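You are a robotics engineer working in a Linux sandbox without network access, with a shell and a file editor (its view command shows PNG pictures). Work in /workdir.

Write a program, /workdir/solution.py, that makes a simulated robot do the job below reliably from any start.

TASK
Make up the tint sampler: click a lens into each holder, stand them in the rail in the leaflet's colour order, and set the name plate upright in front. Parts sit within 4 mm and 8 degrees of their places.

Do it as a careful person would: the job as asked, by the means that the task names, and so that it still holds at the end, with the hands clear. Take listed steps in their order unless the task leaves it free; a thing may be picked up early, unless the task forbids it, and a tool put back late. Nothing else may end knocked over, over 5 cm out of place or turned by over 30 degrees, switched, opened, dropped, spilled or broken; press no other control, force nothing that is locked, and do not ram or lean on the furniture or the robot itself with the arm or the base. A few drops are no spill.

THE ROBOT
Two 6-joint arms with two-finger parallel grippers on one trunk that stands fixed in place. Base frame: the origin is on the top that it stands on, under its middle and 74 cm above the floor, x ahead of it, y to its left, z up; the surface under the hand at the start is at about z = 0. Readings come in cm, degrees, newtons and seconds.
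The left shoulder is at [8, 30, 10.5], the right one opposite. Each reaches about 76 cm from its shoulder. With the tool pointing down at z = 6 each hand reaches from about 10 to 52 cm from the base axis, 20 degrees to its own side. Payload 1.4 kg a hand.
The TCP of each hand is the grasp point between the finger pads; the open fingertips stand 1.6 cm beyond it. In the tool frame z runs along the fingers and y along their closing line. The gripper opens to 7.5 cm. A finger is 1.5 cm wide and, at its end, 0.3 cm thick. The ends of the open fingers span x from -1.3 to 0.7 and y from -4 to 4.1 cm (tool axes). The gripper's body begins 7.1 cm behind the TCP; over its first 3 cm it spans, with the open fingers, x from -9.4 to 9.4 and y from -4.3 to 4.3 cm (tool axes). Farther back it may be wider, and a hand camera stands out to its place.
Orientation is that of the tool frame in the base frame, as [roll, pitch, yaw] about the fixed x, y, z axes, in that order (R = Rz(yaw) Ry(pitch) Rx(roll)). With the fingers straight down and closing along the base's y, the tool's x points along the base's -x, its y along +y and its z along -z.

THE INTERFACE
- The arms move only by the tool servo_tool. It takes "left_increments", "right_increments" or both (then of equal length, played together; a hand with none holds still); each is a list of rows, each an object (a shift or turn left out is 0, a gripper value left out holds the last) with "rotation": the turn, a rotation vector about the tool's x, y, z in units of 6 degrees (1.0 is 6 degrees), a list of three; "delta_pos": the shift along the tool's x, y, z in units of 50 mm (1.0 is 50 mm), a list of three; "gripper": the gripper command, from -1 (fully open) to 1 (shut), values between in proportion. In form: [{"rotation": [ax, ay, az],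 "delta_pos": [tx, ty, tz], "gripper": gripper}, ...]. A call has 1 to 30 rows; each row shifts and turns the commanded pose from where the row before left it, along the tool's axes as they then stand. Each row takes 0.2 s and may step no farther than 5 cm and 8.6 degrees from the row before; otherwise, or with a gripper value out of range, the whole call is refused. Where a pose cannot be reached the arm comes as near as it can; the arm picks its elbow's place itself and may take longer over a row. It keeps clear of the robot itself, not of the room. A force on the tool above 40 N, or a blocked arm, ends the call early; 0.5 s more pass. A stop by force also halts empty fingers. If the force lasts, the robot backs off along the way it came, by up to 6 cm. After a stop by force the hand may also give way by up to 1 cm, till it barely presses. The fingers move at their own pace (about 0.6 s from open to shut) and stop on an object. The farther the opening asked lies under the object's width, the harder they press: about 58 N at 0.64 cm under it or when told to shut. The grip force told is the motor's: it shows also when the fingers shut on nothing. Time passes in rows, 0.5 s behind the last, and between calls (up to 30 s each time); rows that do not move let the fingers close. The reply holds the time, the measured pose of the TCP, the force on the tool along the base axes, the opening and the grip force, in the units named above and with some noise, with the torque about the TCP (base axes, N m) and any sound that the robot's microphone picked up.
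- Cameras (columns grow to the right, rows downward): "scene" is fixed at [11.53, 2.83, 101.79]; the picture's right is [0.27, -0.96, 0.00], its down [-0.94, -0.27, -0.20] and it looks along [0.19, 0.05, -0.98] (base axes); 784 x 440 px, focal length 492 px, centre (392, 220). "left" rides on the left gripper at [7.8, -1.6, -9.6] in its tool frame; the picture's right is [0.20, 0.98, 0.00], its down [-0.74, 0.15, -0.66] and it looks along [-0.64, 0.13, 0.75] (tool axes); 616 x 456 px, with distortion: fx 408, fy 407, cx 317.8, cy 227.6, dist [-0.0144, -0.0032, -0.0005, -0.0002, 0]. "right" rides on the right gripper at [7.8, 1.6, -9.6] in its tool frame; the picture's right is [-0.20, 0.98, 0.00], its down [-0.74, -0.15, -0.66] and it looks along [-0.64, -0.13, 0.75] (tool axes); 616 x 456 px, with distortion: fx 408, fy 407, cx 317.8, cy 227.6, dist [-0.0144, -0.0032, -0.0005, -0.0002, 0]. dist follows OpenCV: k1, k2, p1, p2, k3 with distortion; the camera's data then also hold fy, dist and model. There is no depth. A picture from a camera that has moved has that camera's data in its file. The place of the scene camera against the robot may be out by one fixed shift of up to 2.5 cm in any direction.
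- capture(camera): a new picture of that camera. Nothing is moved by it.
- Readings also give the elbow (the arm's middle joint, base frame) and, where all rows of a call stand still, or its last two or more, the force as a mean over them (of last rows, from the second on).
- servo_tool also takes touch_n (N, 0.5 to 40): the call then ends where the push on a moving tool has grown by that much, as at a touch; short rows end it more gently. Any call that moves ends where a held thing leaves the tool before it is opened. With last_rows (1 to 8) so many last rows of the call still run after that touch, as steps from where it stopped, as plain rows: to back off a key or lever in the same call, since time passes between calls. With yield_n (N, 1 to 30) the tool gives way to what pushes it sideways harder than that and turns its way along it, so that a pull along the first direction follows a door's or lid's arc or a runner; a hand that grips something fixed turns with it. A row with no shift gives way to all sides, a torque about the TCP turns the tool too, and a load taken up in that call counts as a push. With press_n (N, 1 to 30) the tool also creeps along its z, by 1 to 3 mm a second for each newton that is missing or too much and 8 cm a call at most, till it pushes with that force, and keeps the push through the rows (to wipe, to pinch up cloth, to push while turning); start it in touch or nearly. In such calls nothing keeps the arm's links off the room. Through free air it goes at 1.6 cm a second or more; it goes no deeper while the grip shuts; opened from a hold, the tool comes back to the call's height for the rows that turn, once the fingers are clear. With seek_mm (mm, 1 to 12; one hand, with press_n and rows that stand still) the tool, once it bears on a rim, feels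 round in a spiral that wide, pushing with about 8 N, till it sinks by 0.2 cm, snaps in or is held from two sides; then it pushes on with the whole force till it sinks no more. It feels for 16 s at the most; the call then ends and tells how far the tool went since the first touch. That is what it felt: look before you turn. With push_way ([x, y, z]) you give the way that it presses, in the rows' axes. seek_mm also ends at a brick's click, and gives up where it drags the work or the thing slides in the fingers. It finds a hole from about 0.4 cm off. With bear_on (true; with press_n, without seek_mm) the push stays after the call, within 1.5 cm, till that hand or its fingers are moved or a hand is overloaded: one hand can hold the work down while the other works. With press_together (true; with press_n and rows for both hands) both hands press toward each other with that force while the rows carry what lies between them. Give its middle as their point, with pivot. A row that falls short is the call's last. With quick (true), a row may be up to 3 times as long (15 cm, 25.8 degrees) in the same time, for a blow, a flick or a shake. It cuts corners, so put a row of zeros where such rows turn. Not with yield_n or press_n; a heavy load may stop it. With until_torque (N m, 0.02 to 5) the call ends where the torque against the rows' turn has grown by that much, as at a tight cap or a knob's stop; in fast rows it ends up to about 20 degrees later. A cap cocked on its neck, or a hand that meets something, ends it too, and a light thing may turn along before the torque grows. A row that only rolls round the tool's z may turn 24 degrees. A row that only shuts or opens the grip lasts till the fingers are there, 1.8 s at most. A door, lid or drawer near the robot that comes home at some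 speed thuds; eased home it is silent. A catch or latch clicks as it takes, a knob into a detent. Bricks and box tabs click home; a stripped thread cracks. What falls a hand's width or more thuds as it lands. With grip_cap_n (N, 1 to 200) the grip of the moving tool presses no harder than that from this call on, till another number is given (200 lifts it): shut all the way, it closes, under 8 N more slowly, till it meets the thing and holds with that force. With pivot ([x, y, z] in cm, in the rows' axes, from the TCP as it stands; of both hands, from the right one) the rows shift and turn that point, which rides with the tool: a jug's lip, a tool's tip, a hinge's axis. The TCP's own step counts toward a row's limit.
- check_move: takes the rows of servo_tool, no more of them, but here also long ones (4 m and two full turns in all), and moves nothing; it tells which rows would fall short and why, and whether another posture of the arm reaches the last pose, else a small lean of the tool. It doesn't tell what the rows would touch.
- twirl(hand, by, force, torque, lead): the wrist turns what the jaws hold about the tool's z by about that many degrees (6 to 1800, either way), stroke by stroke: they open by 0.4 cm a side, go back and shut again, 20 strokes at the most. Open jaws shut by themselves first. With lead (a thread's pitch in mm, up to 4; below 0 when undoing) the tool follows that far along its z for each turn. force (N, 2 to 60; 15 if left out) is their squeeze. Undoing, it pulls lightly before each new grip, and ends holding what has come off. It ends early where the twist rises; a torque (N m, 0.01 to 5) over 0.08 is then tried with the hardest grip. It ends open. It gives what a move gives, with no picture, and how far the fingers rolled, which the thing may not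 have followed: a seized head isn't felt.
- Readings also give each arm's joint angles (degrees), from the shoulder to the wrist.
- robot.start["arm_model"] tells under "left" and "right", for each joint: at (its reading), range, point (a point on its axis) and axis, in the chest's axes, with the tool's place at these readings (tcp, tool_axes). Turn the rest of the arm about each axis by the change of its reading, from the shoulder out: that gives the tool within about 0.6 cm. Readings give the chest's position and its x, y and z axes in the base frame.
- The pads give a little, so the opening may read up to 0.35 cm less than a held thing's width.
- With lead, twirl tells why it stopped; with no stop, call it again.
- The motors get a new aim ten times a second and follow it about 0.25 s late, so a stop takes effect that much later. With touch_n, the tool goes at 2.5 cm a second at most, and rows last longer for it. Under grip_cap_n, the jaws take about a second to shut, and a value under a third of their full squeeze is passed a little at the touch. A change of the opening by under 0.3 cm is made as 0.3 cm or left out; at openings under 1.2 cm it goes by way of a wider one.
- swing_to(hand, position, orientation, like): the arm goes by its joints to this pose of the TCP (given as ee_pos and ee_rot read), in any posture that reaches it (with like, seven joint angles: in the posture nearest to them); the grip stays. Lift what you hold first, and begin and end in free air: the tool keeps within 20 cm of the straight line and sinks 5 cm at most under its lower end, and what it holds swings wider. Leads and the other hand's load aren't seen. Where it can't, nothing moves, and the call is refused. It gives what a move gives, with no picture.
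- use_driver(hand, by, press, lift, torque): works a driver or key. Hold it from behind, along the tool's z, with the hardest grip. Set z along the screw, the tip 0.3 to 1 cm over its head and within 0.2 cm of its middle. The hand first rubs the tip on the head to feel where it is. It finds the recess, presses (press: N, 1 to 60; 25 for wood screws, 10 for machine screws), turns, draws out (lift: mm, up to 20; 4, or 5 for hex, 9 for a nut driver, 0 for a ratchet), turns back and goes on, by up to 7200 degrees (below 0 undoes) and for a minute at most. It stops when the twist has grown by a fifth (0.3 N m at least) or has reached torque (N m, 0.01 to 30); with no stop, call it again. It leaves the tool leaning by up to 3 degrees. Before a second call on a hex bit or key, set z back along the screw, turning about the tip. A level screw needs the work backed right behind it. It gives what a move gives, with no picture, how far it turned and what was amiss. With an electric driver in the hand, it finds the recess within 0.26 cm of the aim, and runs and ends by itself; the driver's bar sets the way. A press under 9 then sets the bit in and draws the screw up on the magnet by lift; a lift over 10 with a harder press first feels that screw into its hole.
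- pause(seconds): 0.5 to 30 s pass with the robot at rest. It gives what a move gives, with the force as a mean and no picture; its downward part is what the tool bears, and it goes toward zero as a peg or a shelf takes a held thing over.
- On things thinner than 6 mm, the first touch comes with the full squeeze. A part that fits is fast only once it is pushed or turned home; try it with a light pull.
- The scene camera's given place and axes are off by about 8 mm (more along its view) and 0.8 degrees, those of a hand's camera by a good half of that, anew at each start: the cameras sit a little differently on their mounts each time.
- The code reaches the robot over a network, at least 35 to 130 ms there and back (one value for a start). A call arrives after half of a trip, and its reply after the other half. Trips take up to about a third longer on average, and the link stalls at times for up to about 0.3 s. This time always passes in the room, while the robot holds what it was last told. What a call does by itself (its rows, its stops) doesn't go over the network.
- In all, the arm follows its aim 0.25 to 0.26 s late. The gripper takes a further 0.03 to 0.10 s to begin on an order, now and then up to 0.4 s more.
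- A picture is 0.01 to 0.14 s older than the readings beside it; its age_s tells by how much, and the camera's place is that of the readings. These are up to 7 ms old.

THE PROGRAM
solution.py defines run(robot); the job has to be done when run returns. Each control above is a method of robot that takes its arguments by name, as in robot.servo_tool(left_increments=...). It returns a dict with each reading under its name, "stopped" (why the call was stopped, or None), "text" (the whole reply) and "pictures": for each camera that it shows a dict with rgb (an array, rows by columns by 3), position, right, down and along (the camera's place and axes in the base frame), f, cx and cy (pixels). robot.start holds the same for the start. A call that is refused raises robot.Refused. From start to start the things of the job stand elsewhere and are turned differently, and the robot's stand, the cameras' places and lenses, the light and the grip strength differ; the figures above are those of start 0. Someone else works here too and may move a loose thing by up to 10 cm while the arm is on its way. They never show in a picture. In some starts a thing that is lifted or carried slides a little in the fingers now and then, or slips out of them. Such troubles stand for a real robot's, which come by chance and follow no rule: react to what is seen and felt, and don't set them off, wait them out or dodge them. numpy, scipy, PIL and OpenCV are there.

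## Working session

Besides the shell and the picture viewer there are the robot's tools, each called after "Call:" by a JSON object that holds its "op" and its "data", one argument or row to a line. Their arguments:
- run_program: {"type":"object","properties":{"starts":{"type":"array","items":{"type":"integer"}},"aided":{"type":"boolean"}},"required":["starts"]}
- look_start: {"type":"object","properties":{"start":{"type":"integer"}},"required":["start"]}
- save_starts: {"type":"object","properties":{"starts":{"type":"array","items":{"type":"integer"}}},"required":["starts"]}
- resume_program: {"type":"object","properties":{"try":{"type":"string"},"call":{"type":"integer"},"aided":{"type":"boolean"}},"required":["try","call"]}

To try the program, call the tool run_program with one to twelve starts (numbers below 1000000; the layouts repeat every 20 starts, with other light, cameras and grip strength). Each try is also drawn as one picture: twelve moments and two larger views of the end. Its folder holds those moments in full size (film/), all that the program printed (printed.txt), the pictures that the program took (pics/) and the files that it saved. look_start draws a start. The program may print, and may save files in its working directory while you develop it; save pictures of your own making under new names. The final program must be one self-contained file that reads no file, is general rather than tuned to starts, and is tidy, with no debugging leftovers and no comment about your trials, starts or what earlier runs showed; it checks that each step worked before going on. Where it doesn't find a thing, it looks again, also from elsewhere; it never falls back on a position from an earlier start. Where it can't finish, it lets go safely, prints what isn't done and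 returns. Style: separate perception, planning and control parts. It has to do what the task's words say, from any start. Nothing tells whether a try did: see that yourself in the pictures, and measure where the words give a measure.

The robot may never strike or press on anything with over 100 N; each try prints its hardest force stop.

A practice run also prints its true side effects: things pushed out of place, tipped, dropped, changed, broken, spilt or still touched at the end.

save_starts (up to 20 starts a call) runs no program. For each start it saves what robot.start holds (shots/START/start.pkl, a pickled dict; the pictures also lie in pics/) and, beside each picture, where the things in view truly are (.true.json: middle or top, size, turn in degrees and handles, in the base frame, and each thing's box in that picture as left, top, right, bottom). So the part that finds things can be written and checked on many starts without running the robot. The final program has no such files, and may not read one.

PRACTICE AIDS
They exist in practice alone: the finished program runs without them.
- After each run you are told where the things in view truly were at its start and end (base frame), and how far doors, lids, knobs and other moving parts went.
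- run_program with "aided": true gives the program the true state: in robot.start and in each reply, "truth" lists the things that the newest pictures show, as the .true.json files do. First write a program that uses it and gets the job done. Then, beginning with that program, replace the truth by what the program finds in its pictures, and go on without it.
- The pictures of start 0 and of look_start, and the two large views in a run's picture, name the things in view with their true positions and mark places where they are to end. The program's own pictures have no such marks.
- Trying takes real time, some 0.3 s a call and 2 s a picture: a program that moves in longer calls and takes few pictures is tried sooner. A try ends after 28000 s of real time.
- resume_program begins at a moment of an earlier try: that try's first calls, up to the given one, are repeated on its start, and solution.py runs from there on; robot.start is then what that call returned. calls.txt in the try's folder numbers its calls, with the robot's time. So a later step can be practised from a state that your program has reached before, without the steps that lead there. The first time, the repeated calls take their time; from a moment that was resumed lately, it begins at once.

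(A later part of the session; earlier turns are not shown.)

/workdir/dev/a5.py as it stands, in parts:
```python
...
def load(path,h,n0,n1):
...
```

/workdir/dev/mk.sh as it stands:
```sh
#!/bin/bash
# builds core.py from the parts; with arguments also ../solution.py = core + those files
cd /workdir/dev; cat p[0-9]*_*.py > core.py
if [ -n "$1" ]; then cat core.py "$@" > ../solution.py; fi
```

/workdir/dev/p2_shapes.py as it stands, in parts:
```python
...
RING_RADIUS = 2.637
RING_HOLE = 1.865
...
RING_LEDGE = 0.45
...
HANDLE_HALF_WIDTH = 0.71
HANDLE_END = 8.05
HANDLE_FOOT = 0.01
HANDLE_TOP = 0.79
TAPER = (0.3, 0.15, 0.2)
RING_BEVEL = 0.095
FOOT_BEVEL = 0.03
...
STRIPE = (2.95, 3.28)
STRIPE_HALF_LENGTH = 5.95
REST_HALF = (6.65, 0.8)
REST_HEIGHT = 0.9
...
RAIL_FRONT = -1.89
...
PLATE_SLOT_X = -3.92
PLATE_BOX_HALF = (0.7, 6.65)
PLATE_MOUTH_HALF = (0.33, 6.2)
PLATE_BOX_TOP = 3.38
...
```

```bash
cd /workdir && cat dev/p7_control.py && cat dev/spy.py dev/x0.py dev/e5.py dev/e3.py
```

```text
# ======================================================================================
# Control: moving an arm
# ======================================================================================

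WIDEST_GAP = 7.5
ROWS_A_CALL = 30
FINE = (0.05, 0.05, 0.05, 0.7, 0.7, 0.7)
FAIR = (0.12, 0.12, 0.12, 1.2, 1.2, 1.2)


class Trouble(Exception):
    """A step could not be done."""


def read_pose(reply, side):
    return pose(Rotation.from_euler('xyz', reply[side + '_ee_rot'], degrees=True).as_matrix(), reply[side + '_ee_pos'])


def rows_between(first, second, longest=4.8, widest=8.2):
    """Rows of the servo tool that lead from one commanded pose to another."""
    step = step_between(first, second)
    count = int(max(1, np.ceil(np.linalg.norm(step[:3]) / longest), np.ceil(np.linalg.norm(step[3:]) / widest)))
    return [{'delta_pos': (turn(step[3:] * i / count).T @ step[:3] / count / 5).tolist(),
             'rotation': (step[3:] / count / 6).tolist()} for i in range(count)]


class Friction:
    """How far each joint trails its command, and what kick frees it for a small step."""

    WIDTH = np.array([0.42, 1.08, 1.0, 0.68, 0.65, 0.58])
    LATE_ROWS = np.array([0.0, 0.0, 0.0, 1.2, 1.2, 1.2])
    SCATTER = 0.1
    KICK_YIELD = np.array([0.3, 0.35, 0.55, 0.4, 0.3, 0.35])
    LARGEST_KICK = 0.5

    def __init__(self):
        self.values = np.c_[np.zeros(6), self.WIDTH]
        self.covariance = np.tile(np.diag([0.2, 0.12]) ** 2, (6, 1, 1))
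        self.breakaway = np.tile([0.2, 0.6, 0.4, 0.3, 0.55, 0.3], (2, 1)).T

    def lead(self, way):
        return self.values[:, 0] + self.values[:, 1] * way

    def kick(self, change):
        """The lead that, kept up for one row, moves each joint by this much."""
        way = np.sign(change)
        return self.lead(way) + way * self.breakaway[range(6), (way > 0).astype(int)] + change / self.KICK_YIELD

    def doubt(self, degrees):
        self.covariance += np.diag([degrees, degrees / 2]) ** 2

    def learn_lead(self, way, lead):
        self.doubt(0.05)
        for j in np.flatnonzero(way):
            slope = np.array([1.0, way[j]])
            spread = self.covariance[j] @ slope
            gain = spread / (slope @ spread + 0.18 ** 2)
            self.values[j] += gain * np.clip(lead[j] - slope @ self.values[j], -0.6, 0.6)
            self.covariance[j] -= np.outer(gain, spread)

    def learn_kick(self, asked, moved):
        for j in np.flatnonzero(asked):
            way = np.sign(asked[j])
            lacking = np.clip(way * (asked[j] - moved[j]) / self.KICK_YIELD[j], -0.6, 0.6)
            self.breakaway[j, int(way > 0)] += 0.45 * lacking
        self.breakaway = np.clip(self.breakaway, -0.3, 1.5)


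class Arm:
    """One arm.  Its targets are true poses of the tool."""

    def __init__(self, robot, side):
        self.robot, self.side = robot, side
        self.chain = Chain(robot.start, side)
        self.command = read_pose(robot.start, side)
        self.true = TrueArm(self.chain, inverse(self.command) @ stated_camera_pose(robot.start['pictures'][side]))
        self.friction = Friction()
        self.aim = self.chain.home
        self.heard = ''
        self.note(robot.start)

    def note(self, reply):
        coarse = np.array(reply[self.side + '_joint angles'])[self.chain.moving]
        fine = solve_joints(self.chain.tool_and_slopes, read_pose(reply, self.side), coarse)
        self.true.follow(coarse if fine is None else fine)
        self.gap = reply[self.side + '_finger_gap']
        self.force = np.array(reply.get(self.side + '_mean force', reply[self.side + '_force']))
        self.heard += str(reply.get('heard', ''))

    def tool(self):
        return self.true.tool()

    def send(self, aims, rest=0, gap=None, **options):
        """Command joint angles, a row each, then rest for some rows.  False if the arm was stopped."""
        rows = []
        for aim in aims:
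            command = self.chain.forward(aim)[0]
            rows += rows_between(self.command, command)
            self.command, self.aim = command, aim
        rows += [{} for _ in range(rest)]
        if gap is not None:
            rows[0]['gripper'] = float(np.clip(1 - 2 * gap / WIDEST_GAP, -1, 1))
        for first in range(0, len(rows), ROWS_A_CALL):
            reply = self.robot.servo_tool(**{self.side + '_increments': rows[first:first + ROWS_A_CALL]}, **options)
            self.note(reply)
            if reply['stopped'] or 'out of reach' in reply['text']:
                self.aim, self.command = self.true.joints, read_pose(reply, self.side)
                self.friction.doubt(0.7)
                return False
        return True

    def holding_still(self):
        """The command under which friction holds each joint best where it is."""
        return self.true.joints + self.friction.lead(0)

    def set_gap(self, gap, **options):
        self.send([self.holding_still()], 0)
        return self.send([], 2, gap, **options)

    def follow(self, path, rest=2, gap=None, free=True):
        """Go through true poses, a row each, leading every joint by its friction and its lateness."""
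        route = [self.true.joints]
        for waypoint in path:
            joints = solve_joints(self.true.tool_and_slopes, waypoint, route[-1])
            if joints is None or self.chain.margin(joints) < 1.0:
                raise Trouble(f'the {self.side} arm cannot reach {waypoint[:3, 3].round(1)}')
            route.append(joints)
        ways = np.clip(np.diff(route, axis=0) / 0.03, -1, 1)
        aims = np.array([self.true.motor_angles(joints) + self.friction.lead(way)
                         for joints, way in zip(route, np.r_[ways[:1], ways])])
        rows = np.arange(len(aims))
        aims = np.array([np.interp(rows + late, rows, aim) for aim, late in zip(aims.T, Friction.LATE_ROWS)]).T
        went = self.send(aims, rest, gap)
        if went and free and rest:
            moving = np.abs(route[-1] - route[max(0, len(route) - 5)]) > 0.8
            self.friction.learn_lead(np.trunc(ways[-1]) * moving, self.aim - self.true.joints)
        return went

    def slide(self, target, pace=0.8, rest=2, gap=None, free=True):
        """Go straight to the target, by so many cm a row."""
        start = self.tool()
        step = step_between(start, target)
        count = int(max(1, np.ceil(np.linalg.norm(step[:3]) / pace), np.ceil(np.linalg.norm(step[3:]) / pace / 2.5)))
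        return self.follow([nudged(start, step * (i + 1) / count) for i in range(count)], rest, gap, free)

    def settle(self, target, tolerance=FINE, tries=12):
        """Nudge single joints till the tool is within the tolerance, given along and about its axes."""
        tolerance = np.array(tolerance)
        for attempt in range(tries + 1):
            tool, slopes = self.true.tool_and_slopes(self.true.joints)
            error = step_between(tool, target) / tolerance
            if np.abs(error).max() <= 1 or attempt == tries:
                return np.abs(error).max()
            before = self.true.joints
            change = self.true.motor_angles(before + best_nudge(slopes / tolerance[:, None], error)) - before
            kicked = np.abs(change) < Friction.LARGEST_KICK
            way = np.sign(change) * ~kicked
            last = before + change * ~kicked + self.friction.lead(way)
            if not self.send([np.where(kicked, before + self.friction.kick(change), last), last], int(way.any())):
                return np.inf
            self.friction.learn_lead(way, self.aim - self.true.joints)
            self.friction.learn_kick(change * kicked, self.true.joints - before)

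    def view(self):
        view = View(self.robot.capture(camera=self.side)['pictures'][self.side])
        block_fingers(view, self.true.mount, self.gap)
        return view


def best_nudge(slopes, error):
    """The turn of some joints that should leave the least error, given that each one slips a little."""
    best = (np.inf, None)
    for chosen in itertools.product((False, True), repeat=6):
        if any(chosen):
            used = slopes[:, chosen]
            change = np.zeros(6)
            change[list(chosen)] = np.linalg.lstsq(used, error, rcond=None)[0]
            cost = np.sum((error - slopes @ change) ** 2) + Friction.SCATTER ** 2 * np.sum(used ** 2)
            best = min(best, (cost, change), key=lambda option: option[0])
    return best[1]
import pickle
class Spy:
    def __init__(s,r): s.r=r; s.start=r.start; s.log=[]; s.Refused=r.Refused
    def __getattr__(s,n):
        f=getattr(s.r,n)
        def g(**k):
            o=f(**k); s.log.append((n,k,o)); return o
        return g
def run(robot):
    robot=Spy(robot)
    try: go(robot)
    finally: pickle.dump((robot.start,robot.log),open('log.pkl','wb'))
np.set_printoptions(precision=2,suppress=True,linewidth=200)
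DOWN=np.diag([-1.,1,-1])
def tool_at(p,yaw=0,pitch=0): return pose(turn(Z*yaw)@turn(-Y*pitch)@DOWN,p)
HY=[25.1,17,8.3,0,-8.3,-17,-25.1]; HA=[3,-4,2,0,-3,4,-2]
def world(cx,c,off=2.715):
    B=[Body(StandShape(),flat_pose(cx+7.5,c,0))]
    hs=HolderShape(False); ls=LensShape()
    for y,a in zip(HY,HA): B.append(Body(hs,flat_pose(cx-7.3,c+y,BOARD_TOP,a)@flat_pose(off,0,0),(.1,.1,0,0,0,1)))
    for x,y in [(10,34.5),(10,27),(2.5,27),(2.5,34.5),(10,-27),(2.5,-27),(2.5,-34.5)]: B.append(Body(ls,flat_pose(cx+x,c+y,2.3),(.1,.1,0,0,0,0)))
    return B
def look(arm,B,hiders=(),say=True):
    v=arm.view(); C=arm.true.camera(); cov=arm.true.camera_covariance()
    rough=np.sqrt(cov[3,3]+cov[4,4])>1
    st=nudged(C,coarse_shift(v,C,B,60,rolls=(-4,-2,0,2,4))) if rough else None
    C2,info=fit_bodies(v,C,np.linalg.inv(9*cov),B,(14,12,9,6,4,3,2) if rough else (8,5,3,2),hiders,st)
    sup=sum(b.seen*b.support for b in B)/max(1,sum(b.seen for b in B))
    if say: print('look',round(sup,2),step_between(arm.tool(),C2@inverse(arm.true.mount)))
    if sup>0.55: arm.true.correct(C2,info)
    fit_bodies(v,arm.true.camera(),None,B,(2,),hiders)
    return v
def calib(arm,robot):
    pics=[(robot.capture(camera=arm.side)['pictures'][arm.side],arm.gap)]
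    arm.set_gap(0); pics.append((robot.capture(camera=arm.side)['pictures'][arm.side],arm.gap))
    arm.set_gap(7.5); pics.append((robot.capture(camera=arm.side)['pictures'][arm.side],arm.gap))
    M=fit_mount(pics,arm.true.mount); print('mount',step_between(arm.true.mount,M)); arm.true.mount=M
def truth(robot,name,near=None):
    for n,k,r in robot.log[::-1]:
        if 'truth' in r:
            T=r['truth']; T=T['things'] if isinstance(T,dict) else T
            T=[t for t in T if name in t['name']]
            if near is not None: T=sorted(T,key=lambda t:np.linalg.norm(np.array(t['centre'])-near))[:1]
            return [(t['centre'],t['yaw'],t['tilt']) for t in T]
def st(a,robot,T,tol=FINE,say=True):
    n=len(robot.log); e0=step_between(a.tool(),T); e=a.settle(T,tol)
    if say: print('settle from',e0,'calls',len(robot.log)-n,'left',round(e,2))
def go(robot):
    a=Arm(robot,'right'); B=world(36,7); stand=B[0].frame
    a.slide(tool_at((26,-20,13)),2.5); calib(a,robot); look(a,B)
    for p,y in (((24,-8,12),15),((34,-22,10),0),((30,-12,8),-20)):
        a.slide(tool_at(p,y),2.5); look(a,B)
    for holder,slot in ((B[7],6),(B[5],4),(B[6],5)):
        print('=====',slot)
        G=tool_at((-HANDLE_END+3.9,0,1.48+0.12))
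        a.slide(shifted(holder.frame@G,Z*4),2,gap=3.5); look(a,B)
        T=holder.frame@G; a.slide(T,0.5); st(a,robot,T); look(a,B); T=holder.frame@G; st(a,robot,T)
        a.set_gap(0); a.send([],2); print('gap',a.gap,step_between(T,a.tool()))
        a.slide(shifted(T,Z*3),0.5); v=a.view(); B.remove(holder)
        held=Body(holder.shape,inverse(G),(.2,.05,.15,1,3,1)); fit_bodies(v,a.true.mount,None,[held],(8,5,3,2))
        print('held',step_between(inverse(G),held.frame),round(held.support,2),'world',carry(a.tool()@held.frame,(-2.715,0,.4)),truth(robot,'holder',a.tool()[:3,3]))
        def at(up,out): return stand@pose(np.c_[SLOT_UP,Y,SLOT_OUT],in_rail(SLOT_FLOOR+HANDLE_END+up,BACK_WALL_FACE+0.02+out,slot_y(slot)))@inverse(held.frame)
        a.slide(tool_at((32,at(0,0)[1,3],11),0,15),2); look(a,B,[Body(holder.shape,a.tool()@held.frame)])
        a.slide(at(3.4,4),1.5); v=look(a,B,[Body(holder.shape,a.tool()@held.frame)])
        a.slide(at(3.4,0.15),0.6); v=look(a,B,[Body(holder.shape,a.tool()@held.frame)]); 
        h0=held.frame; fit_bodies(v,a.true.mount,None,[held],(5,3,2)); print('held moved',step_between(h0,held.frame),round(held.support,2))
        st(a,robot,at(3.4,0.15),(0.15,.07,.07,.7,.7,.7))
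        for up,out in ((2.4,0.1),(1.6,0.03),(0.9,0.0),(0.3,0),(-0.1,0)):
            a.slide(at(up,out),0.25,free=False); print(up,step_between(a.tool(),at(up,out)),a.force,a.heard)
            if up==1.6: st(a,robot,at(up,out),(0.15,.07,.07,.7,.7,.7))
        a.view(); want=carry(at(0,0)@held.frame,(-2.715,0,.4)); print('want',want,truth(robot,'holder',want))
        a.set_gap(2.6); a.slide(at(0,5),0.6); a.view(); print('released',truth(robot,'holder',want))
        B.append(Body(holder.shape,at(0,0)@held.frame)); a.slide(tool_at((30,-10,10),0,10),2)
    print('===== plate')
    P=flat_pose(28.5,-27.5,0.9); G=pose(turn(-Y*15)@DOWN,(-1.5,0,3.4-1.3))@pose(place=(0,0,-1.48))
    a.slide(tool_at((26,-22,10),0,5),2); a.view(); a.slide(tool_at((30,-33,10),0,5),2); a.view()
    a.slide(shifted(P@G,Z*4),2,gap=3); look(a,B); a.slide(P@G,0.5); st(a,robot,P@G); a.view(); a.set_gap(0); a.send([],2); print('gap',a.gap); a.view(); print(truth(robot,'plate'))
    a.slide(shifted(P@G,Z*3),0.4); a.view(); print(truth(robot,'plate'),a.tool()@inverse(G))
    a.slide(shifted(flat_pose(30,-15,6,30)@G,Z*0),1.5); a.view()
    Q=stand@flat_pose(PLATE_SLOT_X,0,BASE_TOP,90)
    a.slide(shifted(Q@G,(-4,-2,4)),1.5); look(a,B)
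    a.slide(shifted(Q@G,Z*2),0.6); look(a,B); print(truth(robot,'plate'),a.tool()@inverse(G))
    a.slide(shifted(Q@G,Z*0.9),0.3); st(a,robot,shifted(Q@G,Z*0.9)); look(a,B); print(truth(robot,'plate'),Q[:3,3])
    for z in (0.5,0.2,-0.1):
        a.slide(shifted(Q@G,Z*z),0.15,free=False); print(z,step_between(a.tool(),shifted(Q@G,Z*z)),a.force)
    a.view(); print(truth(robot,'plate')); a.set_gap(1.6); a.slide(shifted(Q@G,Z*4),0.5); a.view(); print(truth(robot,'plate'))
    a.slide(tool_at((28,-5,11),15,10),2); a.view()
def go(robot):
    a=Arm(robot,'right'); B=world(36,7)
    a.slide(tool_at((26,-20,13)),2.5); calib(a,robot); look(a,B)
    for p,y in (((24,-8,12),15),((34,-22,10),0),((30,-12,8),-20)):
        a.slide(tool_at(p,y),2.5); look(a,B)
    def st(T,tol=FINE):
        n=len(robot.log); e0=step_between(a.tool(),T); e=a.settle(T,tol); print('settle from',e0,'calls',len(robot.log)-n,'left',round(e,2))
    for name,lens,holder,cap,depth in (('green',B[13],B[7],15,0.0),('orange',B[12],B[6],200,0.1),('purple',B[14],B[5],8,0.2)):
        print('=====',name)
        L=lens.frame[:3,3]; tip=1.6
        a.slide(tool_at(L+Z*5,10),2,gap=6.0); look(a,B); L=lens.frame[:3,3]; print('lens',L,truth(robot,name))
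        T=tool_at(L+Z*(tip-0.2+depth),10); a.slide(T,0.5); st(T); look(a,B); L=lens.frame[:3,3]; T=tool_at(L+Z*(tip-0.2+depth),10); st(T)
        a.set_gap(0,grip_cap_n=cap); a.send([],3); print('gap',a.gap,robot.log[-1][2]['right_grasp_force'],step_between(T,a.tool()))
        a.view(); print(truth(robot,name))
        a.slide(shifted(T,Z*2),0.5); v=a.view(); B.remove(lens)
        held=Body(lens.shape,inverse(T)@lens.frame,(.2,.2,.2,5,5,0)); fit_bodies(v,a.true.mount,None,[held],(8,5,3,2))
        print('held',held.frame[:3,3],held.frame[:3,2],round(held.support,2),'world',(a.tool()@held.frame)[:3,3],truth(robot,name),a.gap)
        def over(h):
            Lp=carry(holder.frame,(0,0,HOLDER_THICKNESS+0.2+h)); R=tool_at((0,0,0),10); return shifted(R,Lp-R[:3,:3]@held.frame[:3,3])
        if name!='green': a.slide(tool_at((35,-20,T[2,3]+2),10),2)
        a.slide(over(2.5),2); look(a,B,[Body(lens.shape,a.tool()@held.frame)]); print('holder',carry(holder.frame,(-2.715,0,0.4)),yaw_of(holder.frame),truth(robot,'holder',holder.frame[:3,3]))
        a.slide(over(0.05),0.4); st(over(0.05)); a.view(); print('lens',(a.tool()@held.frame)[:3,3],truth(robot,name),'ring',holder.frame[:3,3],a.force)
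        a.set_gap(5.2); a.view(); print('released',truth(robot,name))
        a.slide(over(2.0),0.5); a.view(); a.set_gap(0,grip_cap_n=200)
        P=tool_at(carry(holder.frame,(0,0,1.3+tip)),10); a.slide(P,0.5); st(P,FAIR)
        a.slide(shifted(P,-Z*0.4),0.2)
        for i in range(12):
            a.send([],0) ; r=robot.servo_tool(right_increments=[{'delta_pos':[0,0,0.1]},{},{}]); a.command=nudged(a.command,(0,0,0.5,0,0,0)); a.note(r)
            print('press',i,a.tool()[:3,3],a.force,a.heard,r['stopped'])
            if a.force[2]>30 or a.heard: break
        a.heard=''; a.view(); print('pressed',truth(robot,name))
        a.slide(shifted(P,Z*3),0.5); a.view(); print('after',truth(robot,name),truth(robot,'holder',holder.frame[:3,3])); B.remove(holder)
        a.slide(tool_at((35,-20,8),10),2)
```

View /workdir/dev/z.png

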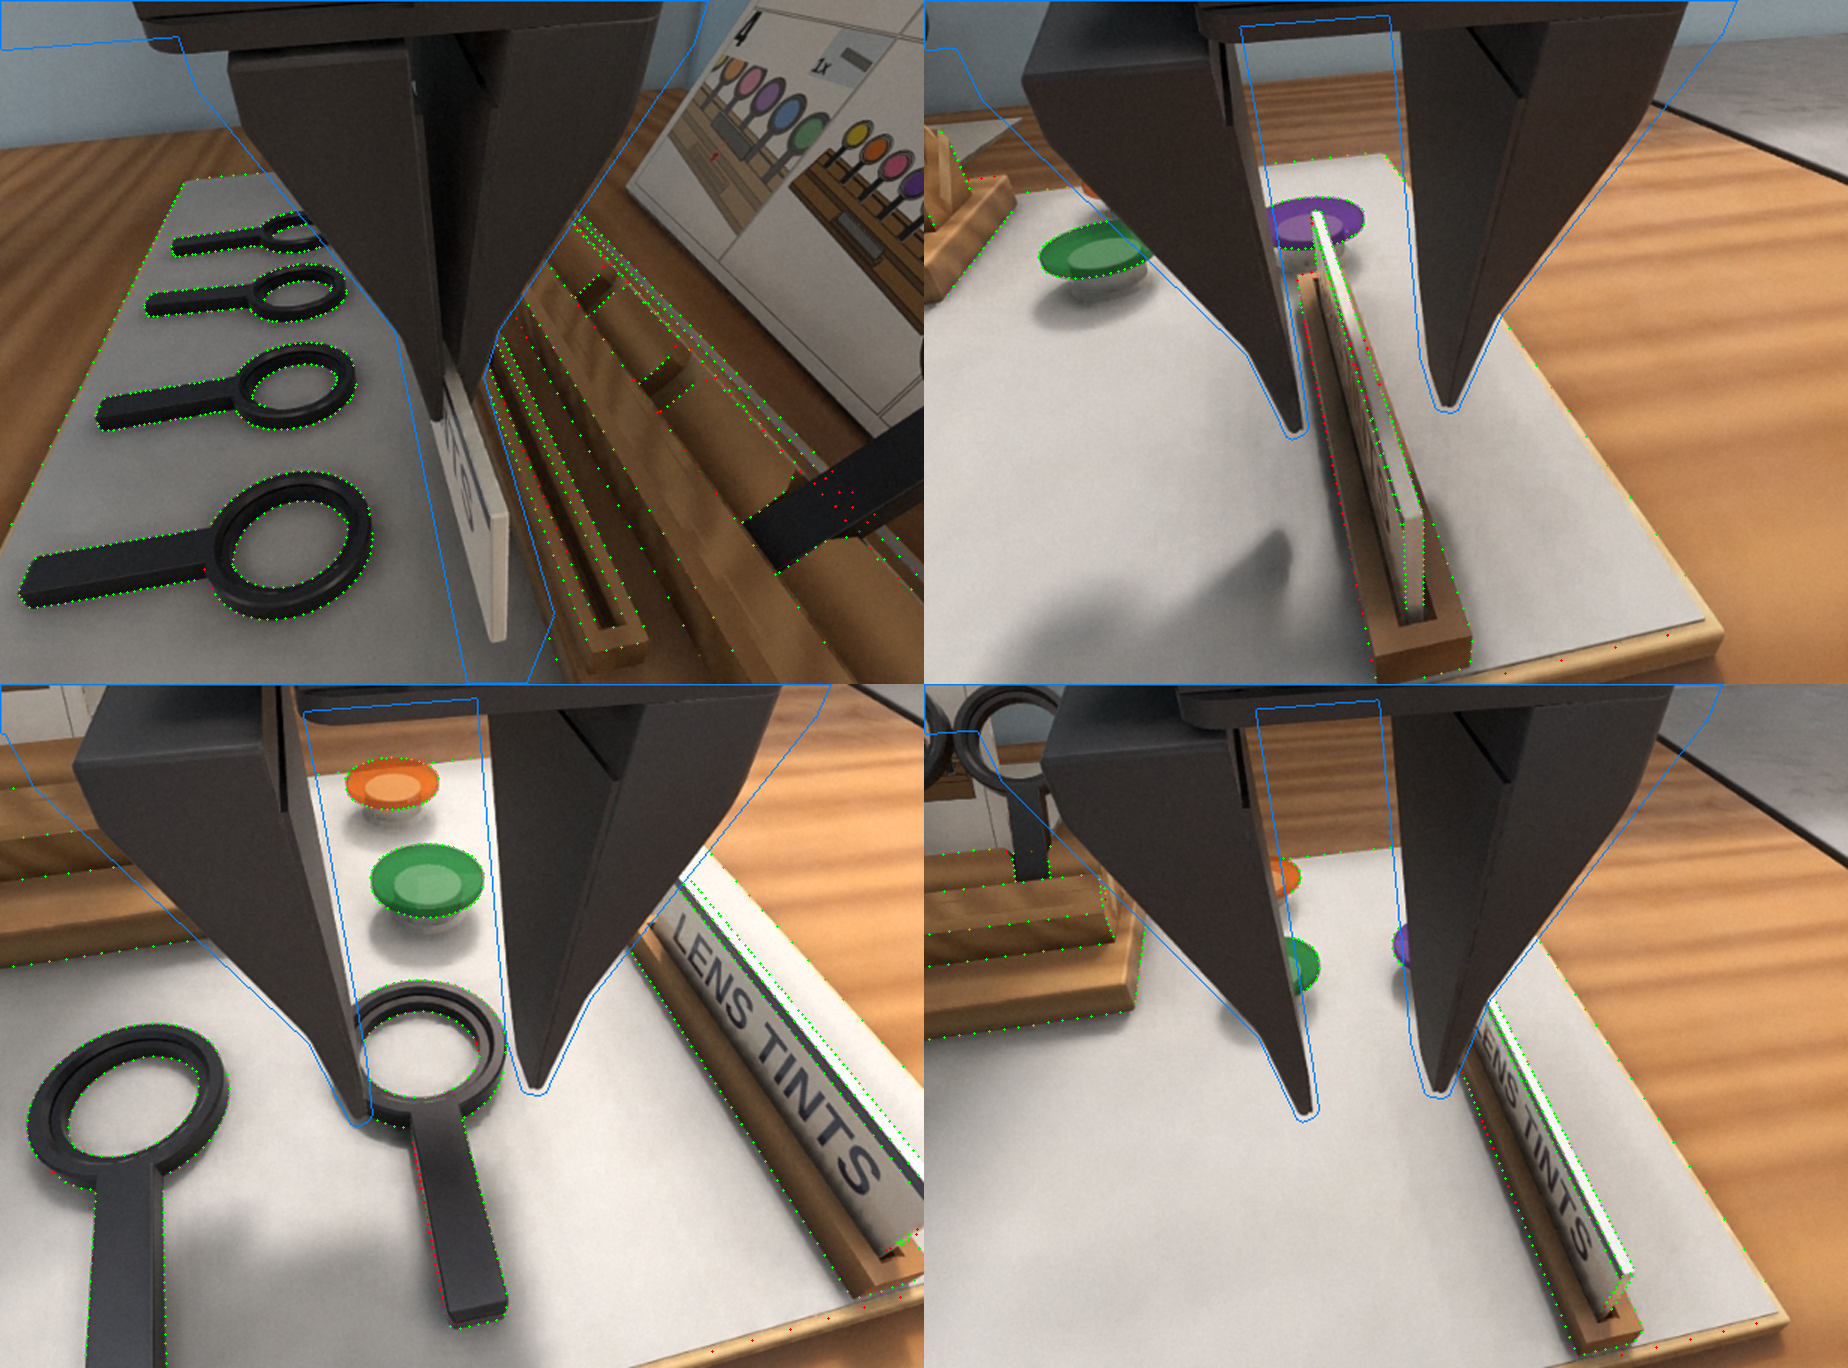

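View /workdir/start0/pics/000_scene.png

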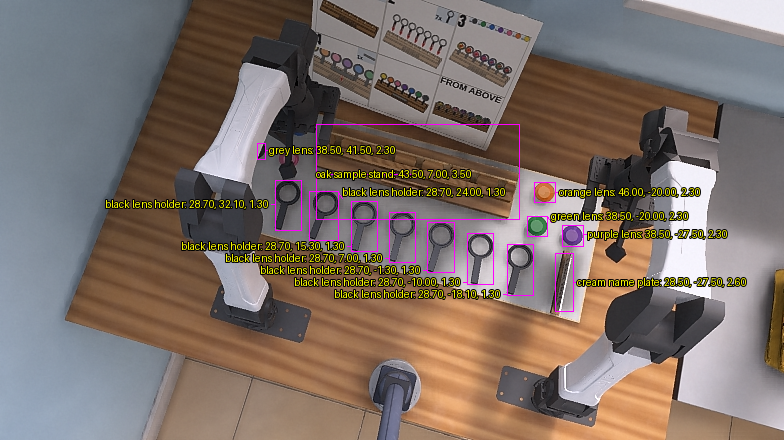

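```bash
cd /workdir && cat dev/d3.py dev/dbg.py dev/rp.py dev/mont.py dev/zoom.py; ls runs runs/005_start9/pics | head -60; ls shots/0 shots/0/pics
```

```text
import core as S, d1
from core import *
import pickle,dbg,sys,__main__
from mont import mont
np.set_printoptions(precision=2,suppress=True,linewidth=200)
D=[d for d in pickle.load(open('d1.pkl','rb')) if d['sup']>0.7 and (d['i']<23 or d['i']==36)]
for d in D: d['v']=View(d['pic']); block_fingers(d['v'],d['M'],7.5); d['c']=-3; d['skip']=[]
for o in pickle.load(open('r11.pkl','rb')):
    skip=[7]*(o['i']>24)+[5]*(o['i']>60)+[6]*(o['i']>90)+[15]*(o['i']>138)
    o['v'].__class__=View
    if o['i'] in(142,144,146,150,154): o['v'].block(carry(inverse(o['M'])@pose(place=(0,0,0)),box_corners((-6,5.5),(-.3,.3),(-1,5.5))))
    if o['i']<20 or o['i'] in (53,122,124,126,134,140,142,144,146,150,154): D.append(dict(v=o['v'],C=o['C'],cx=36,c=7,skip=skip))
names=sys.argv[1].split(',')
def get(n): n=n.split('.'); return getattr(S,n[0]) if len(n)==1 else getattr(S,n[0])[int(n[1])]
def put(n,v):
    n=n.split('.')
    if len(n)==1: setattr(S,n[0],v)
    else: t=list(getattr(S,n[0])); t[int(n[1])]=v; setattr(S,n[0],tuple(t))
S.OFF=2.7
def world(cx,c): return d1.world(cx,c,S.OFF)+[Body(PlateShape(),flat_pose(cx-7.5,c-34.5,0.9)),Body(RestShape(),flat_pose(cx-7.5,c-34.5,0.9))]
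for n in names: put(n,get(n)+1.234e-3)
for reach in (5,4,3,2,2,2):
    W={k:world(*k) for k in ((31,-3),(36,-3),(36,7))}; WP=[]
    for n in names:
        v=get(n); put(n,v+1e-3); WP.append(world(0,-3)); put(n,v)
    H=np.eye(len(names))/0.1**2; g=np.zeros(len(names)); sups=[]
    for d in D:
        B0=W[d['cx'],d['c']]; B=[b for i,b in enumerate(B0) if i not in d['skip']]; v=d['v']; d['B']=B
        d['C'],_=fit_bodies(v,d['C'],np.eye(6)*0.1,B,(reach,))
        J=[];r=[]
        for b in B:
            bi=B0.index(b)
            pts,tg,nr=match_edges(v,d['C'],b,B,reach)
            if not len(pts): continue
            mis,bc,bb=edge_misfit(v,d['C'],b,pts,tg,nr)
            eye=carry(inverse(b.frame),d['C'][:3,3]); all0=b.shape.edges(eye)[0]
            idx=np.abs(pts[:,None]-all0[None]).sum(2).argmin(1); Jd=np.zeros((len(pts),len(names)))
            for k,n in enumerate(names):
                if n=='OFF': Jd[:,k]=bb[:,0]*(1<=bi<=7); continue
                v0=get(n); put(n,v0+1e-3); a=WP[k][bi].shape.edges(eye)[0]; put(n,v0)
                if len(a)==len(all0):
                    dd=(a-all0)[idx]/1e-3; dd[np.abs(dd)>50]=0; Jd[:,k]=(dd*bb[:,:3]).sum(1)
            J.append(np.c_[bc,Jd]); r.append(mis)
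        J=np.vstack(J); r=np.concatenate(r); w=1/(1+(r/(0.3*reach))**2)**2
        A=J.T@(w[:,None]*J); b_=J.T@(w*r); A[:6,:6]+=np.eye(6)*0.1
        K=A[6:,:6]@np.linalg.inv(A[:6,:6]); H+=A[6:,6:]-K@A[:6,6:]; g+=b_[6:]-K@b_[:6]
        sups.append(sum(b.seen*b.support for b in B)/sum(b.seen for b in B))
    dx=-np.linalg.solve(H,g)
    for n,e in zip(names,dx): put(n,get(n)+e)
    print(reach,np.mean(sups),flush=True)
print({str(n):(round(float(get(n)),3),round(float(e),3)) for n,e in zip(names,np.sqrt(np.diag(np.linalg.inv(H))))})
mont([dbg.overlay(S,d['v'],d['C'],d['B'],scale=1.5) for d in (D[-4],D[-7],D[-12],D[-10])],'z.png',2,flip=False)
import cv2,numpy as np
def overlay(S,view,camera,bodies,hiders=(),scale=1.5,mask=True):
    im=view.rgb[:,:,::-1].copy()
    if mask: 
        c,_=cv2.findContours(view.blocked,cv2.RETR_EXTERNAL,cv2.CHAIN_APPROX_NONE); cv2.drawContours(im,c,-1,(255,128,0),1)
    im=cv2.resize(im,None,fx=scale,fy=scale,interpolation=cv2.INTER_CUBIC)
    for b in bodies:
        pts,ways,con=S.visible_edges(view,camera,b,list(bodies)+list(hiders))
        if not len(pts): continue
        T=S.inverse(camera)@b.frame
        uv,n=view.pixels_and_normals(S.carry(T,pts),ways@T[:3,:3].T)
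        d,w=view.find_edges(uv,n,con,2)
        for u,ok in zip(uv,(abs(d)<1)&(w>3)): cv2.circle(im,tuple(np.round(((u+0.5)*scale-0.5)*8).astype(int)),8,(0,255,0) if ok else (0,0,255),-1,cv2.LINE_8,3)
    return np.ascontiguousarray(im[::-1,::-1])
exec(open('core.py').read()); exec(open('x0.py').read())
import pickle,dbg,sys
from mont import mont
class Fake:
    def __init__(s,st): s.start=st
def replay(path,side,B,hook=None):
    st,log=pickle.load(open(path+'/log.pkl','rb')); rb=Fake(st); a=Arm(rb,side); pics=[]; out=[]
    for i,(n,k,r) in enumerate(log):
        if n=='servo_tool': a.note(r)
        if n=='capture' and k['camera']==side:
            if len(pics)<3:
                pics.append((r['pictures'][side],a.gap))
                if len(pics)==3: a.true.mount=fit_mount(pics,a.true.mount)
                continue
            rb.capture=lambda camera: r
            if hook: hook(i,r,B)
            v=look(a,B,say=False)
            out.append(dict(i=i,v=v,C=a.true.camera(),M=a.true.mount,T=a.tool(),gap=a.gap,truth=r.get('truth'),B=[Body(b.shape,b.frame) for b in B],sup=sum(b.seen*b.support for b in B)/max(1,sum(b.seen for b in B))))
    return out
if __name__=='__main__':
    B=world(36,7); B=B[:5]+B[8:]
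    O=replay('../runs/011_start0','right',B); pickle.dump([{k:v for k,v in o.items() if k!='B'} for o in O],open('r11.pkl','wb'))
    import core
    print([(o['i'],round(o['sup'],2)) for o in O])
    mont([dbg.overlay(core,o['v'],o['C'],o['B'],scale=1.5) for o in (O[-7],O[-6],O[-5],O[-1])],'z.png',2,flip=False)
import sys,cv2,numpy as np,os
def mont(files,out,cols=3,flip=True,scale=1.0):
    ims=[]
    for f in files:
        im=cv2.imread(f) if isinstance(f,str) else f
        if flip and im.shape[1]==616: im=im[::-1,::-1]
        im=cv2.resize(np.ascontiguousarray(im),None,fx=scale,fy=scale,interpolation=cv2.INTER_AREA if scale<1 else cv2.INTER_CUBIC)
        if isinstance(f,str): cv2.putText(im,os.path.basename(f)[:-4],(4,16),0,0.5,(0,255,255),1)
        ims.append(im)
    H=max(i.shape[0] for i in ims);W=max(i.shape[1] for i in ims)
    rows=(len(ims)+cols-1)//cols
    M=np.zeros((H*rows,W*cols,3),np.uint8)
    for k,im in enumerate(ims): M[k//cols*H:k//cols*H+im.shape[0],k%cols*W:k%cols*W+im.shape[1]]=im
    cv2.imwrite(out,M)
if __name__=='__main__':
    mont(sys.argv[4:],sys.argv[1],int(sys.argv[2]),scale=float(sys.argv[3]))
import sys,cv2,numpy as np
def zoom(im,x0,y0,x1,y1,s,grid=20,gain=True):
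    # im upright (rotated by 180), coordinates in upright pixels
    c=im[y0:y1,x0:x1].astype(np.float32)
    if gain:
        lo,hi=np.percentile(c,0.5),np.percentile(c,99.5); c=(c-lo)/(hi-lo)*255
    c=cv2.resize(np.clip(c,0,255).astype(np.uint8),None,fx=s,fy=s,interpolation=cv2.INTER_CUBIC)
    if grid:
      for x in range((x0//grid+1)*grid,x1,grid):
        X=int((x-x0+0.5)*s); cv2.line(c,(X,0),(X,8),(0,255,0),1); cv2.putText(c,str(x),(X-12,20),0,0.4,(255,0,0),1)
        for y in range((y0//grid+1)*grid,y1,grid):
            cv2.circle(c,(X,int((y-y0+0.5)*s)),1,(255,0,0),-1)
      for y in range((y0//grid+1)*grid,y1,grid):
        Y=int((y-y0+0.5)*s); cv2.line(c,(0,Y),(8,Y),(0,255,0),1); cv2.putText(c,str(y),(10,Y+4),0,0.4,(255,0,0),1)
    return c
if __name__=='__main__':
    a=sys.argv[2:]; out=[]
    while a:
        im=cv2.imread(a[0])[::-1,::-1]; out.append(zoom(im,*map(int,a[1:6]))); a=a[6:]
    H=max(o.shape[0] for o in out)
    cv2.imwrite(sys.argv[1],np.hstack([np.pad(o,((0,H-o.shape[0]),(0,4),(0,0))) for o in out]))
runs:
002_start1
003_start0
004_start0
005_start9
006_start13
006_start15
007_start0
008_start3
009_start0
010_start0
011_start0

runs/005_start9/pics:
000_left.json
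000_left.png
000_right.json
000_right.png
000_scene.json
000_scene.png
002_right.json
002_right.png
005_right.json
005_right.png
007_right.json
007_right.png
009_right.json
009_right.png
012_right.json
012_right.png
014_right.json
014_right.png
016_right.json
016_right.png
019_right.json
019_right.png
021_right.json
021_right.png
023_right.json
023_right.png
026_right.json
026_right.png
028_right.json
028_right.png
030_right.json
030_right.png
033_right.json
033_right.png
035_right.json
035_right.png
037_right.json
037_right.png
040_right.json
040_right.png
042_left.json
042_left.png
044_left.json
044_left.png
047_left.json
047_left.png
shots/0:
pics
start.pkl

shots/0/pics:
000_left.json
000_left.png
000_left.true.json
000_right.json
000_right.png
000_right.true.json
000_scene.json
000_scene.png
000_scene.true.json
```

```bash
cd /workdir/dev && python3 - <<'E'
import re
s=open('p2_shapes.py').read()
new=dict(RING_RADIUS=2.64,RING_HOLE=1.87,RING_LEDGE=0.476,RING_BEVEL=0.092,FOOT_BEVEL=0.052,HANDLE_HALF_WIDTH=0.696,HANDLE_END=7.98,HANDLE_FOOT=0.02,HANDLE_TOP=0.745,TAPER=(0.205,0.126,0.06),PLATE_SLOT_X=-4.0,PLATE_BOX_HALF=(0.71,6.71),PLATE_MOUTH_HALF=(0.35,6.22),PLATE_BOX_TOP=3.49,STRIPE=(3.05,3.37),STRIPE_HALF_LENGTH=5.956,REST_HALF=(6.59,0.8),REST_HEIGHT=0.99,RAIL_FRONT=-1.9)
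for k,v in new.items():
    s,n=re.subn(r'(?m)^%s = .*$'%k,'%s = %r'%(k,v),s); assert n==1,k
open('p2_shapes.py','w').write(s)
E
./mk.sh
cd /workdir; cat shots/0/pics/000_scene.true.json | head -60; python3 - <<'E'
import json
for s in range(20):
    T={}
    for cam in ('scene','left','right'):
        d=json.load(open(f'shots/{s}/pics/000_{cam}.true.json'))
        d=d['things'] if isinstance(d,dict) else d
        for t in d: T[(t['name'],tuple(t['centre']))]=t
    st=[t for t in T.values() if 'stand' in t['name']]
    cx,c=(st[0]['centre'][0]-7.5,st[0]['centre'][1]) if st else (None,None)
    print(s,cx,c,len(T),[(round(t['centre'][0]-cx,1),round(t['centre'][1]-c,1),t['yaw']) for t in sorted(T.values(),key=lambda t:-t['centre'][1]) if 'holder' in t['name']])
    print('    ',[(t['name'].split()[0],round(t['centre'][0]-cx,1),round(t['centre'][1]-c,1))+((t['yaw'],) if 'plate' in t['name'] else ()) for t in T.values() if 'holder' not in t['name'] and 'stand' not in t['name']])
E
```

```text
{"time_s": 0.0, "things": [{"name": "black lens holder", "centre": [28.7, 32.1, 1.3], "size": [5.3, 10.6, 0.8], "yaw": -87.0, "tilt": 0, "foot_top_z": [0.9, 1.7], "box": [275, 180, 301, 230]}, {"name": "black lens holder", "centre": [28.7, 24.0, 1.3], "size": [5.3, 10.6, 0.8], "yaw": -94.0, "tilt": 0, "foot_top_z": [0.9, 1.7], "box": [309, 191, 338, 240]}, {"name": "black lens holder", "centre": [28.7, 15.3, 1.3], "size": [5.3, 10.6, 0.8], "yaw": -88.0, "tilt": 0, "foot_top_z": [0.9, 1.7], "box": [351, 201, 377, 251]}, {"name": "black lens holder", "centre": [28.7, 7.0, 1.3], "size": [5.3, 10.6, 0.8], "yaw": -90.0, "tilt": 0, "foot_top_z": [0.9, 1.7], "box": [389, 212, 415, 262]}, {"name": "black lens holder", "centre": [28.7, -1.3, 1.3], "size": [5.3, 10.6, 0.8], "yaw": -93.0, "tilt":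 0, "foot_top_z": [0.9, 1.7], "box": [427, 222, 454, 272]}, {"name": "black lens holder", "centre": [28.7, -10.0, 1.3], "size": [5.3, 10.6, 0.8], "yaw": -86.0, "tilt": 0, "foot_top_z": [0.9, 1.7], "box": [467, 233, 493, 284]}, {"name": "black lens holder", "centre": [28.7, -18.1, 1.3], "size": [5.3, 10.6, 0.8], "yaw": -92.0, "tilt": 0, "foot_top_z": [0.9, 1.7], "box": [507, 244, 533, 295]}, {"name": "cream name plate", "centre": [28.5, -27.5, 2.6], "size": [12.0, 0.3, 3.4], "yaw": 0.0, "tilt": 0, "foot_top_z": [0.9, 4.3], "box": [555, 253, 573, 311]}, {"name": "yellow lens", "centre": [46.0, 41.5, 2.3], "size": [4.2, 4.2, 0.4], "yaw": -90.0, "tilt": 0, "foot_top_z": [2.1, 2.5]}, {"name": "orange lens", "centre": [46.0, -20.0, 2.3], "size": [4.2, 4.2, 0.4], "yaw": -90.0, "tilt": 0, "foot_top_z": [2.1, 2.5], "box": [534, 182, 555, 202]}, {"name": "pink lens", "centre": [38.5, 34.0, 2.3], "size": [4.2, 4.2, 0.4], "yaw": -90.0, "tilt": 0, "foot_top_z": [2.1, 2.5]}, {"name": "purple lens", "centre": [38.5, -27.5, 2.3], "size": [4.2, 4.2, 0.4], "yaw": -90.0, "tilt": 0, "foot_top_z": [2.1, 2.5], "box": [562, 225, 583, 246]}, {"name": "blue lens", "centre": [46.0, 34.0, 2.3], "size": [4.2, 4.2, 0.4], "yaw": -90.0, "tilt": 0, "foot_top_z": [2.1, 2.5]}, {"name": "green lens", "centre": [38.5, -20.0, 2.3], "size": [4.2, 4.2, 0.4], "yaw": -90.0, "tilt": 0, "foot_top_z": [2.1, 2.5], "box": [527, 216, 547, 236]}, {"name": "grey lens", "centre": [38.5, 41.5, 2.3], "size": [4.2, 4.2, 0.4], "yaw": -90.0, "tilt": 0, "foot_top_z": [2.1, 2.5], "box": [257, 143, 265, 159]}, {"name": "oak sample stand", "centre": [43.5, 7.0, 3.5], "size": [42.0, 10.0, 5.3], "yaw": -90.0, "tilt": 0, "foot_top_z": [0.9, 6.2], "box": [316, 124, 519, 219]}]}0 36.0 7.0 16 [(-7.3, 25.1, -87.0), (-7.3, 17.0, -94.0),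 (-7.3, 8.3, -88.0), (-7.3, 0.0, -90.0), (-7.3, -8.3, -93.0), (-7.3, -17.0, -86.0), (-7.3, -25.1, -92.0)]
     [('cream', -7.5, -34.5, 0.0), ('yellow', 10.0, 34.5), ('orange', 10.0, -27.0), ('pink', 2.5, 27.0), ('purple', 2.5, -34.5), ('blue', 10.0, 27.0), ('green', 2.5, -27.0), ('grey', 2.5, 34.5)]
1 36.0 -3.0 16 [(-7.3, 25.1, -87.0), (-7.3, 17.0, -94.0), (-7.3, 8.3, -88.0), (-7.3, 0.0, -90.0), (-7.3, -8.3, -93.0), (-7.3, -17.0, -86.0), (-7.3, -25.1, -92.0)]
     [('cream', -7.5, -34.5, 0.0), ('yellow', 10.0, 34.5), ('orange', 10.0, -27.0), ('pink', 2.5, 27.0), ('purple', 2.5, -34.5), ('blue', 10.0, 27.0), ('green', 2.5, -27.0), ('grey', 2.5, 34.5)]
2 36.0 -3.0 16 [(-7.3, 25.1, -87.0), (-7.3, 17.0, -94.0), (-7.3, 8.3, -88.0), (-7.3, 0.0, -90.0), (-7.3, -8.3, -93.0), (-7.3, -17.0, -86.0), (-7.3, -25.1, -92.0)]
     [('cream', -7.5, -34.5, 0.0), ('yellow', 10.0, 34.5), ('orange', 10.0, -27.0), ('pink', 2.5, 27.0), ('purple', 2.5, -34.5), ('blue', 10.0, 27.0), ('green', 2.5, -27.0), ('grey', 2.5, 34.5)]Traceback (most recent call last):
  File "<stdin>", line 10, in <module>
TypeError: unsupported operand type(s) for -: 'float' and 'NoneType'
```

```bash
cd /workdir; python3 - <<'E'
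import json
for s in range(20):
    T={}
    for cam in ('scene','left','right'):
        d=json.load(open(f'shots/{s}/pics/000_{cam}.true.json'))
        d=d['things'] if isinstance(d,dict) else d
        for t in d: T[(t['name'],tuple(t['centre']))]=t
    st=[t for t in T.values() if 'stand' in t['name']]
    if st: cx,c=(st[0]['centre'][0]-7.5,st[0]['centre'][1])
    else: cx,c=0,0
    odd=[(round(t['centre'][0]-cx,1),round(t['centre'][1]-c,1),t['yaw']+90) for t in sorted(T.values(),key=lambda t:-t['centre'][1]) if 'holder' in t['name'] and abs(t['yaw']+90)>5]
    print(s,cx,c,len(T),odd,[(t['name'].split()[0],round(t['centre'][0]-cx,1),round(t['centre'][1]-c,1),t['yaw']) for t in T.values() if 'plate' in t['name'] or 'yellow' in t['name'] or 'purple' in t['name']])
E
cd dev; python3 mont.py m1.png 3 1 ../runs/005_start9/pics/0{02,05,07,09,12,14,16,19,21}_right.png
```

```text
0 36.0 7.0 16 [] [('cream', -7.5, -34.5, 0.0), ('yellow', 10.0, 34.5, -90.0), ('purple', 2.5, -34.5, -90.0)]
1 36.0 -3.0 16 [] [('cream', -7.5, -34.5, 0.0), ('yellow', 10.0, 34.5, -90.0), ('purple', 2.5, -34.5, -90.0)]
2 36.0 -3.0 16 [] [('cream', -7.5, -34.5, 0.0), ('yellow', 10.0, 34.5, -90.0), ('purple', 2.5, -34.5, -90.0)]
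3 0 0 16 [] [('cream', 23.5, -32.5, 0.0), ('yellow', 41.0, 36.5, -90.0), ('purple', 33.5, -32.5, -90.0)]
4 36.0 2.0 16 [] [('cream', -7.5, -34.5, 0.0), ('yellow', 10.0, 34.5, -90.0), ('purple', 2.5, -34.5, -90.0)]
5 31.0 -13.0 16 [(-5.8, 8.7, 181.0), (-7.1, 0.0, 176.0)] [('cream', -7.5, -34.5, 0.0), ('yellow', 10.0, 34.5, -90.0), ('purple', 2.5, -34.5, -90.0)]
6 31.0 2.0 16 [(-5.8, -26.7, -27.0)] [('cream', -7.5, -34.5, 0.0), ('yellow', 10.0, 34.5, -90.0), ('purple', 2.5, -34.5, -90.0)]
7 31.0 7.0 16 [] [('cream', -7.5, -34.5, 0.0), ('yellow', 10.0, 34.5, -90.0), ('purple', 2.5, -34.5, -90.0)]
8 36.0 2.0 16 [(-5.6, -15.9, 184.0)] [('cream', -7.5, -34.5, 0.0), ('yellow', 10.0, 34.5, -90.0), ('purple', 2.5, -34.5, -90.0)]
9 31.0 -13.0 16 [(-7.2, -7.4, 172.0)] [('cream', -7.5, -34.5, 0.0), ('yellow', 10.0, 34.5, -90.0), ('purple', 2.5, -34.5, -90.0)]
10 36.0 -3.0 16 [(-7.3, 27.0, 165.0)] [('cream', -7.5, -34.5, 0.0), ('yellow', 10.0, 34.5, -90.0), ('purple', 2.5, -34.5, -90.0)]
11 31.0 -3.0 16 [] [('cream', -7.5, -34.5, 0.0), ('yellow', 10.0, 34.5, -90.0), ('purple', 2.5, -34.5, -90.0)]
12 36.0 -8.0 16 [(-8.5, 26.2, 207.0)] [('cream', -7.5, -34.5, 0.0), ('yellow', 10.0, 34.5, -90.0), ('purple', 2.5, -34.5, -90.0)]
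13 36.0 -3.0 16 [] [('cream', -7.5, -34.5, 0.0), ('yellow', 10.0, 34.5, -90.0), ('purple', 2.5, -34.5, -90.0)]
14 36.0 -8.0 16 [] [('cream', -7.5, -34.5, 0.0), ('yellow', 10.0, 34.5, -90.0), ('purple', 2.5, -34.5, -90.0)]
15 31.0 -3.0 16 [] [('cream', -7.5, -34.5, 0.0), ('yellow', 10.0, 34.5, -90.0), ('purple', 2.5, -34.5, -90.0)]
16 36.0 -3.0 16 [] [('cream', -7.5, -34.5, 0.0), ('yellow', 10.0, 34.5, -90.0), ('purple', 2.5, -34.5, -90.0)]
17 36.0 2.0 16 [(-5.3, 26.3, 212.0)] [('cream', -7.5, -34.5, 0.0), ('yellow', 10.0, 34.5, -90.0), ('purple', 2.5, -34.5, -90.0)]
18 31.0 -8.0 16 [] [('cream', -7.5, -34.5, 0.0), ('yellow', 10.0, 34.5, -90.0), ('purple', 2.5, -34.5, -90.0)]
19 31.0 -3.0 16 [] [('cream', -7.5, -34.5, 0.0), ('yellow', 10.0, 34.5, -90.0), ('purple', 2.5, -34.5, -90.0)]
```

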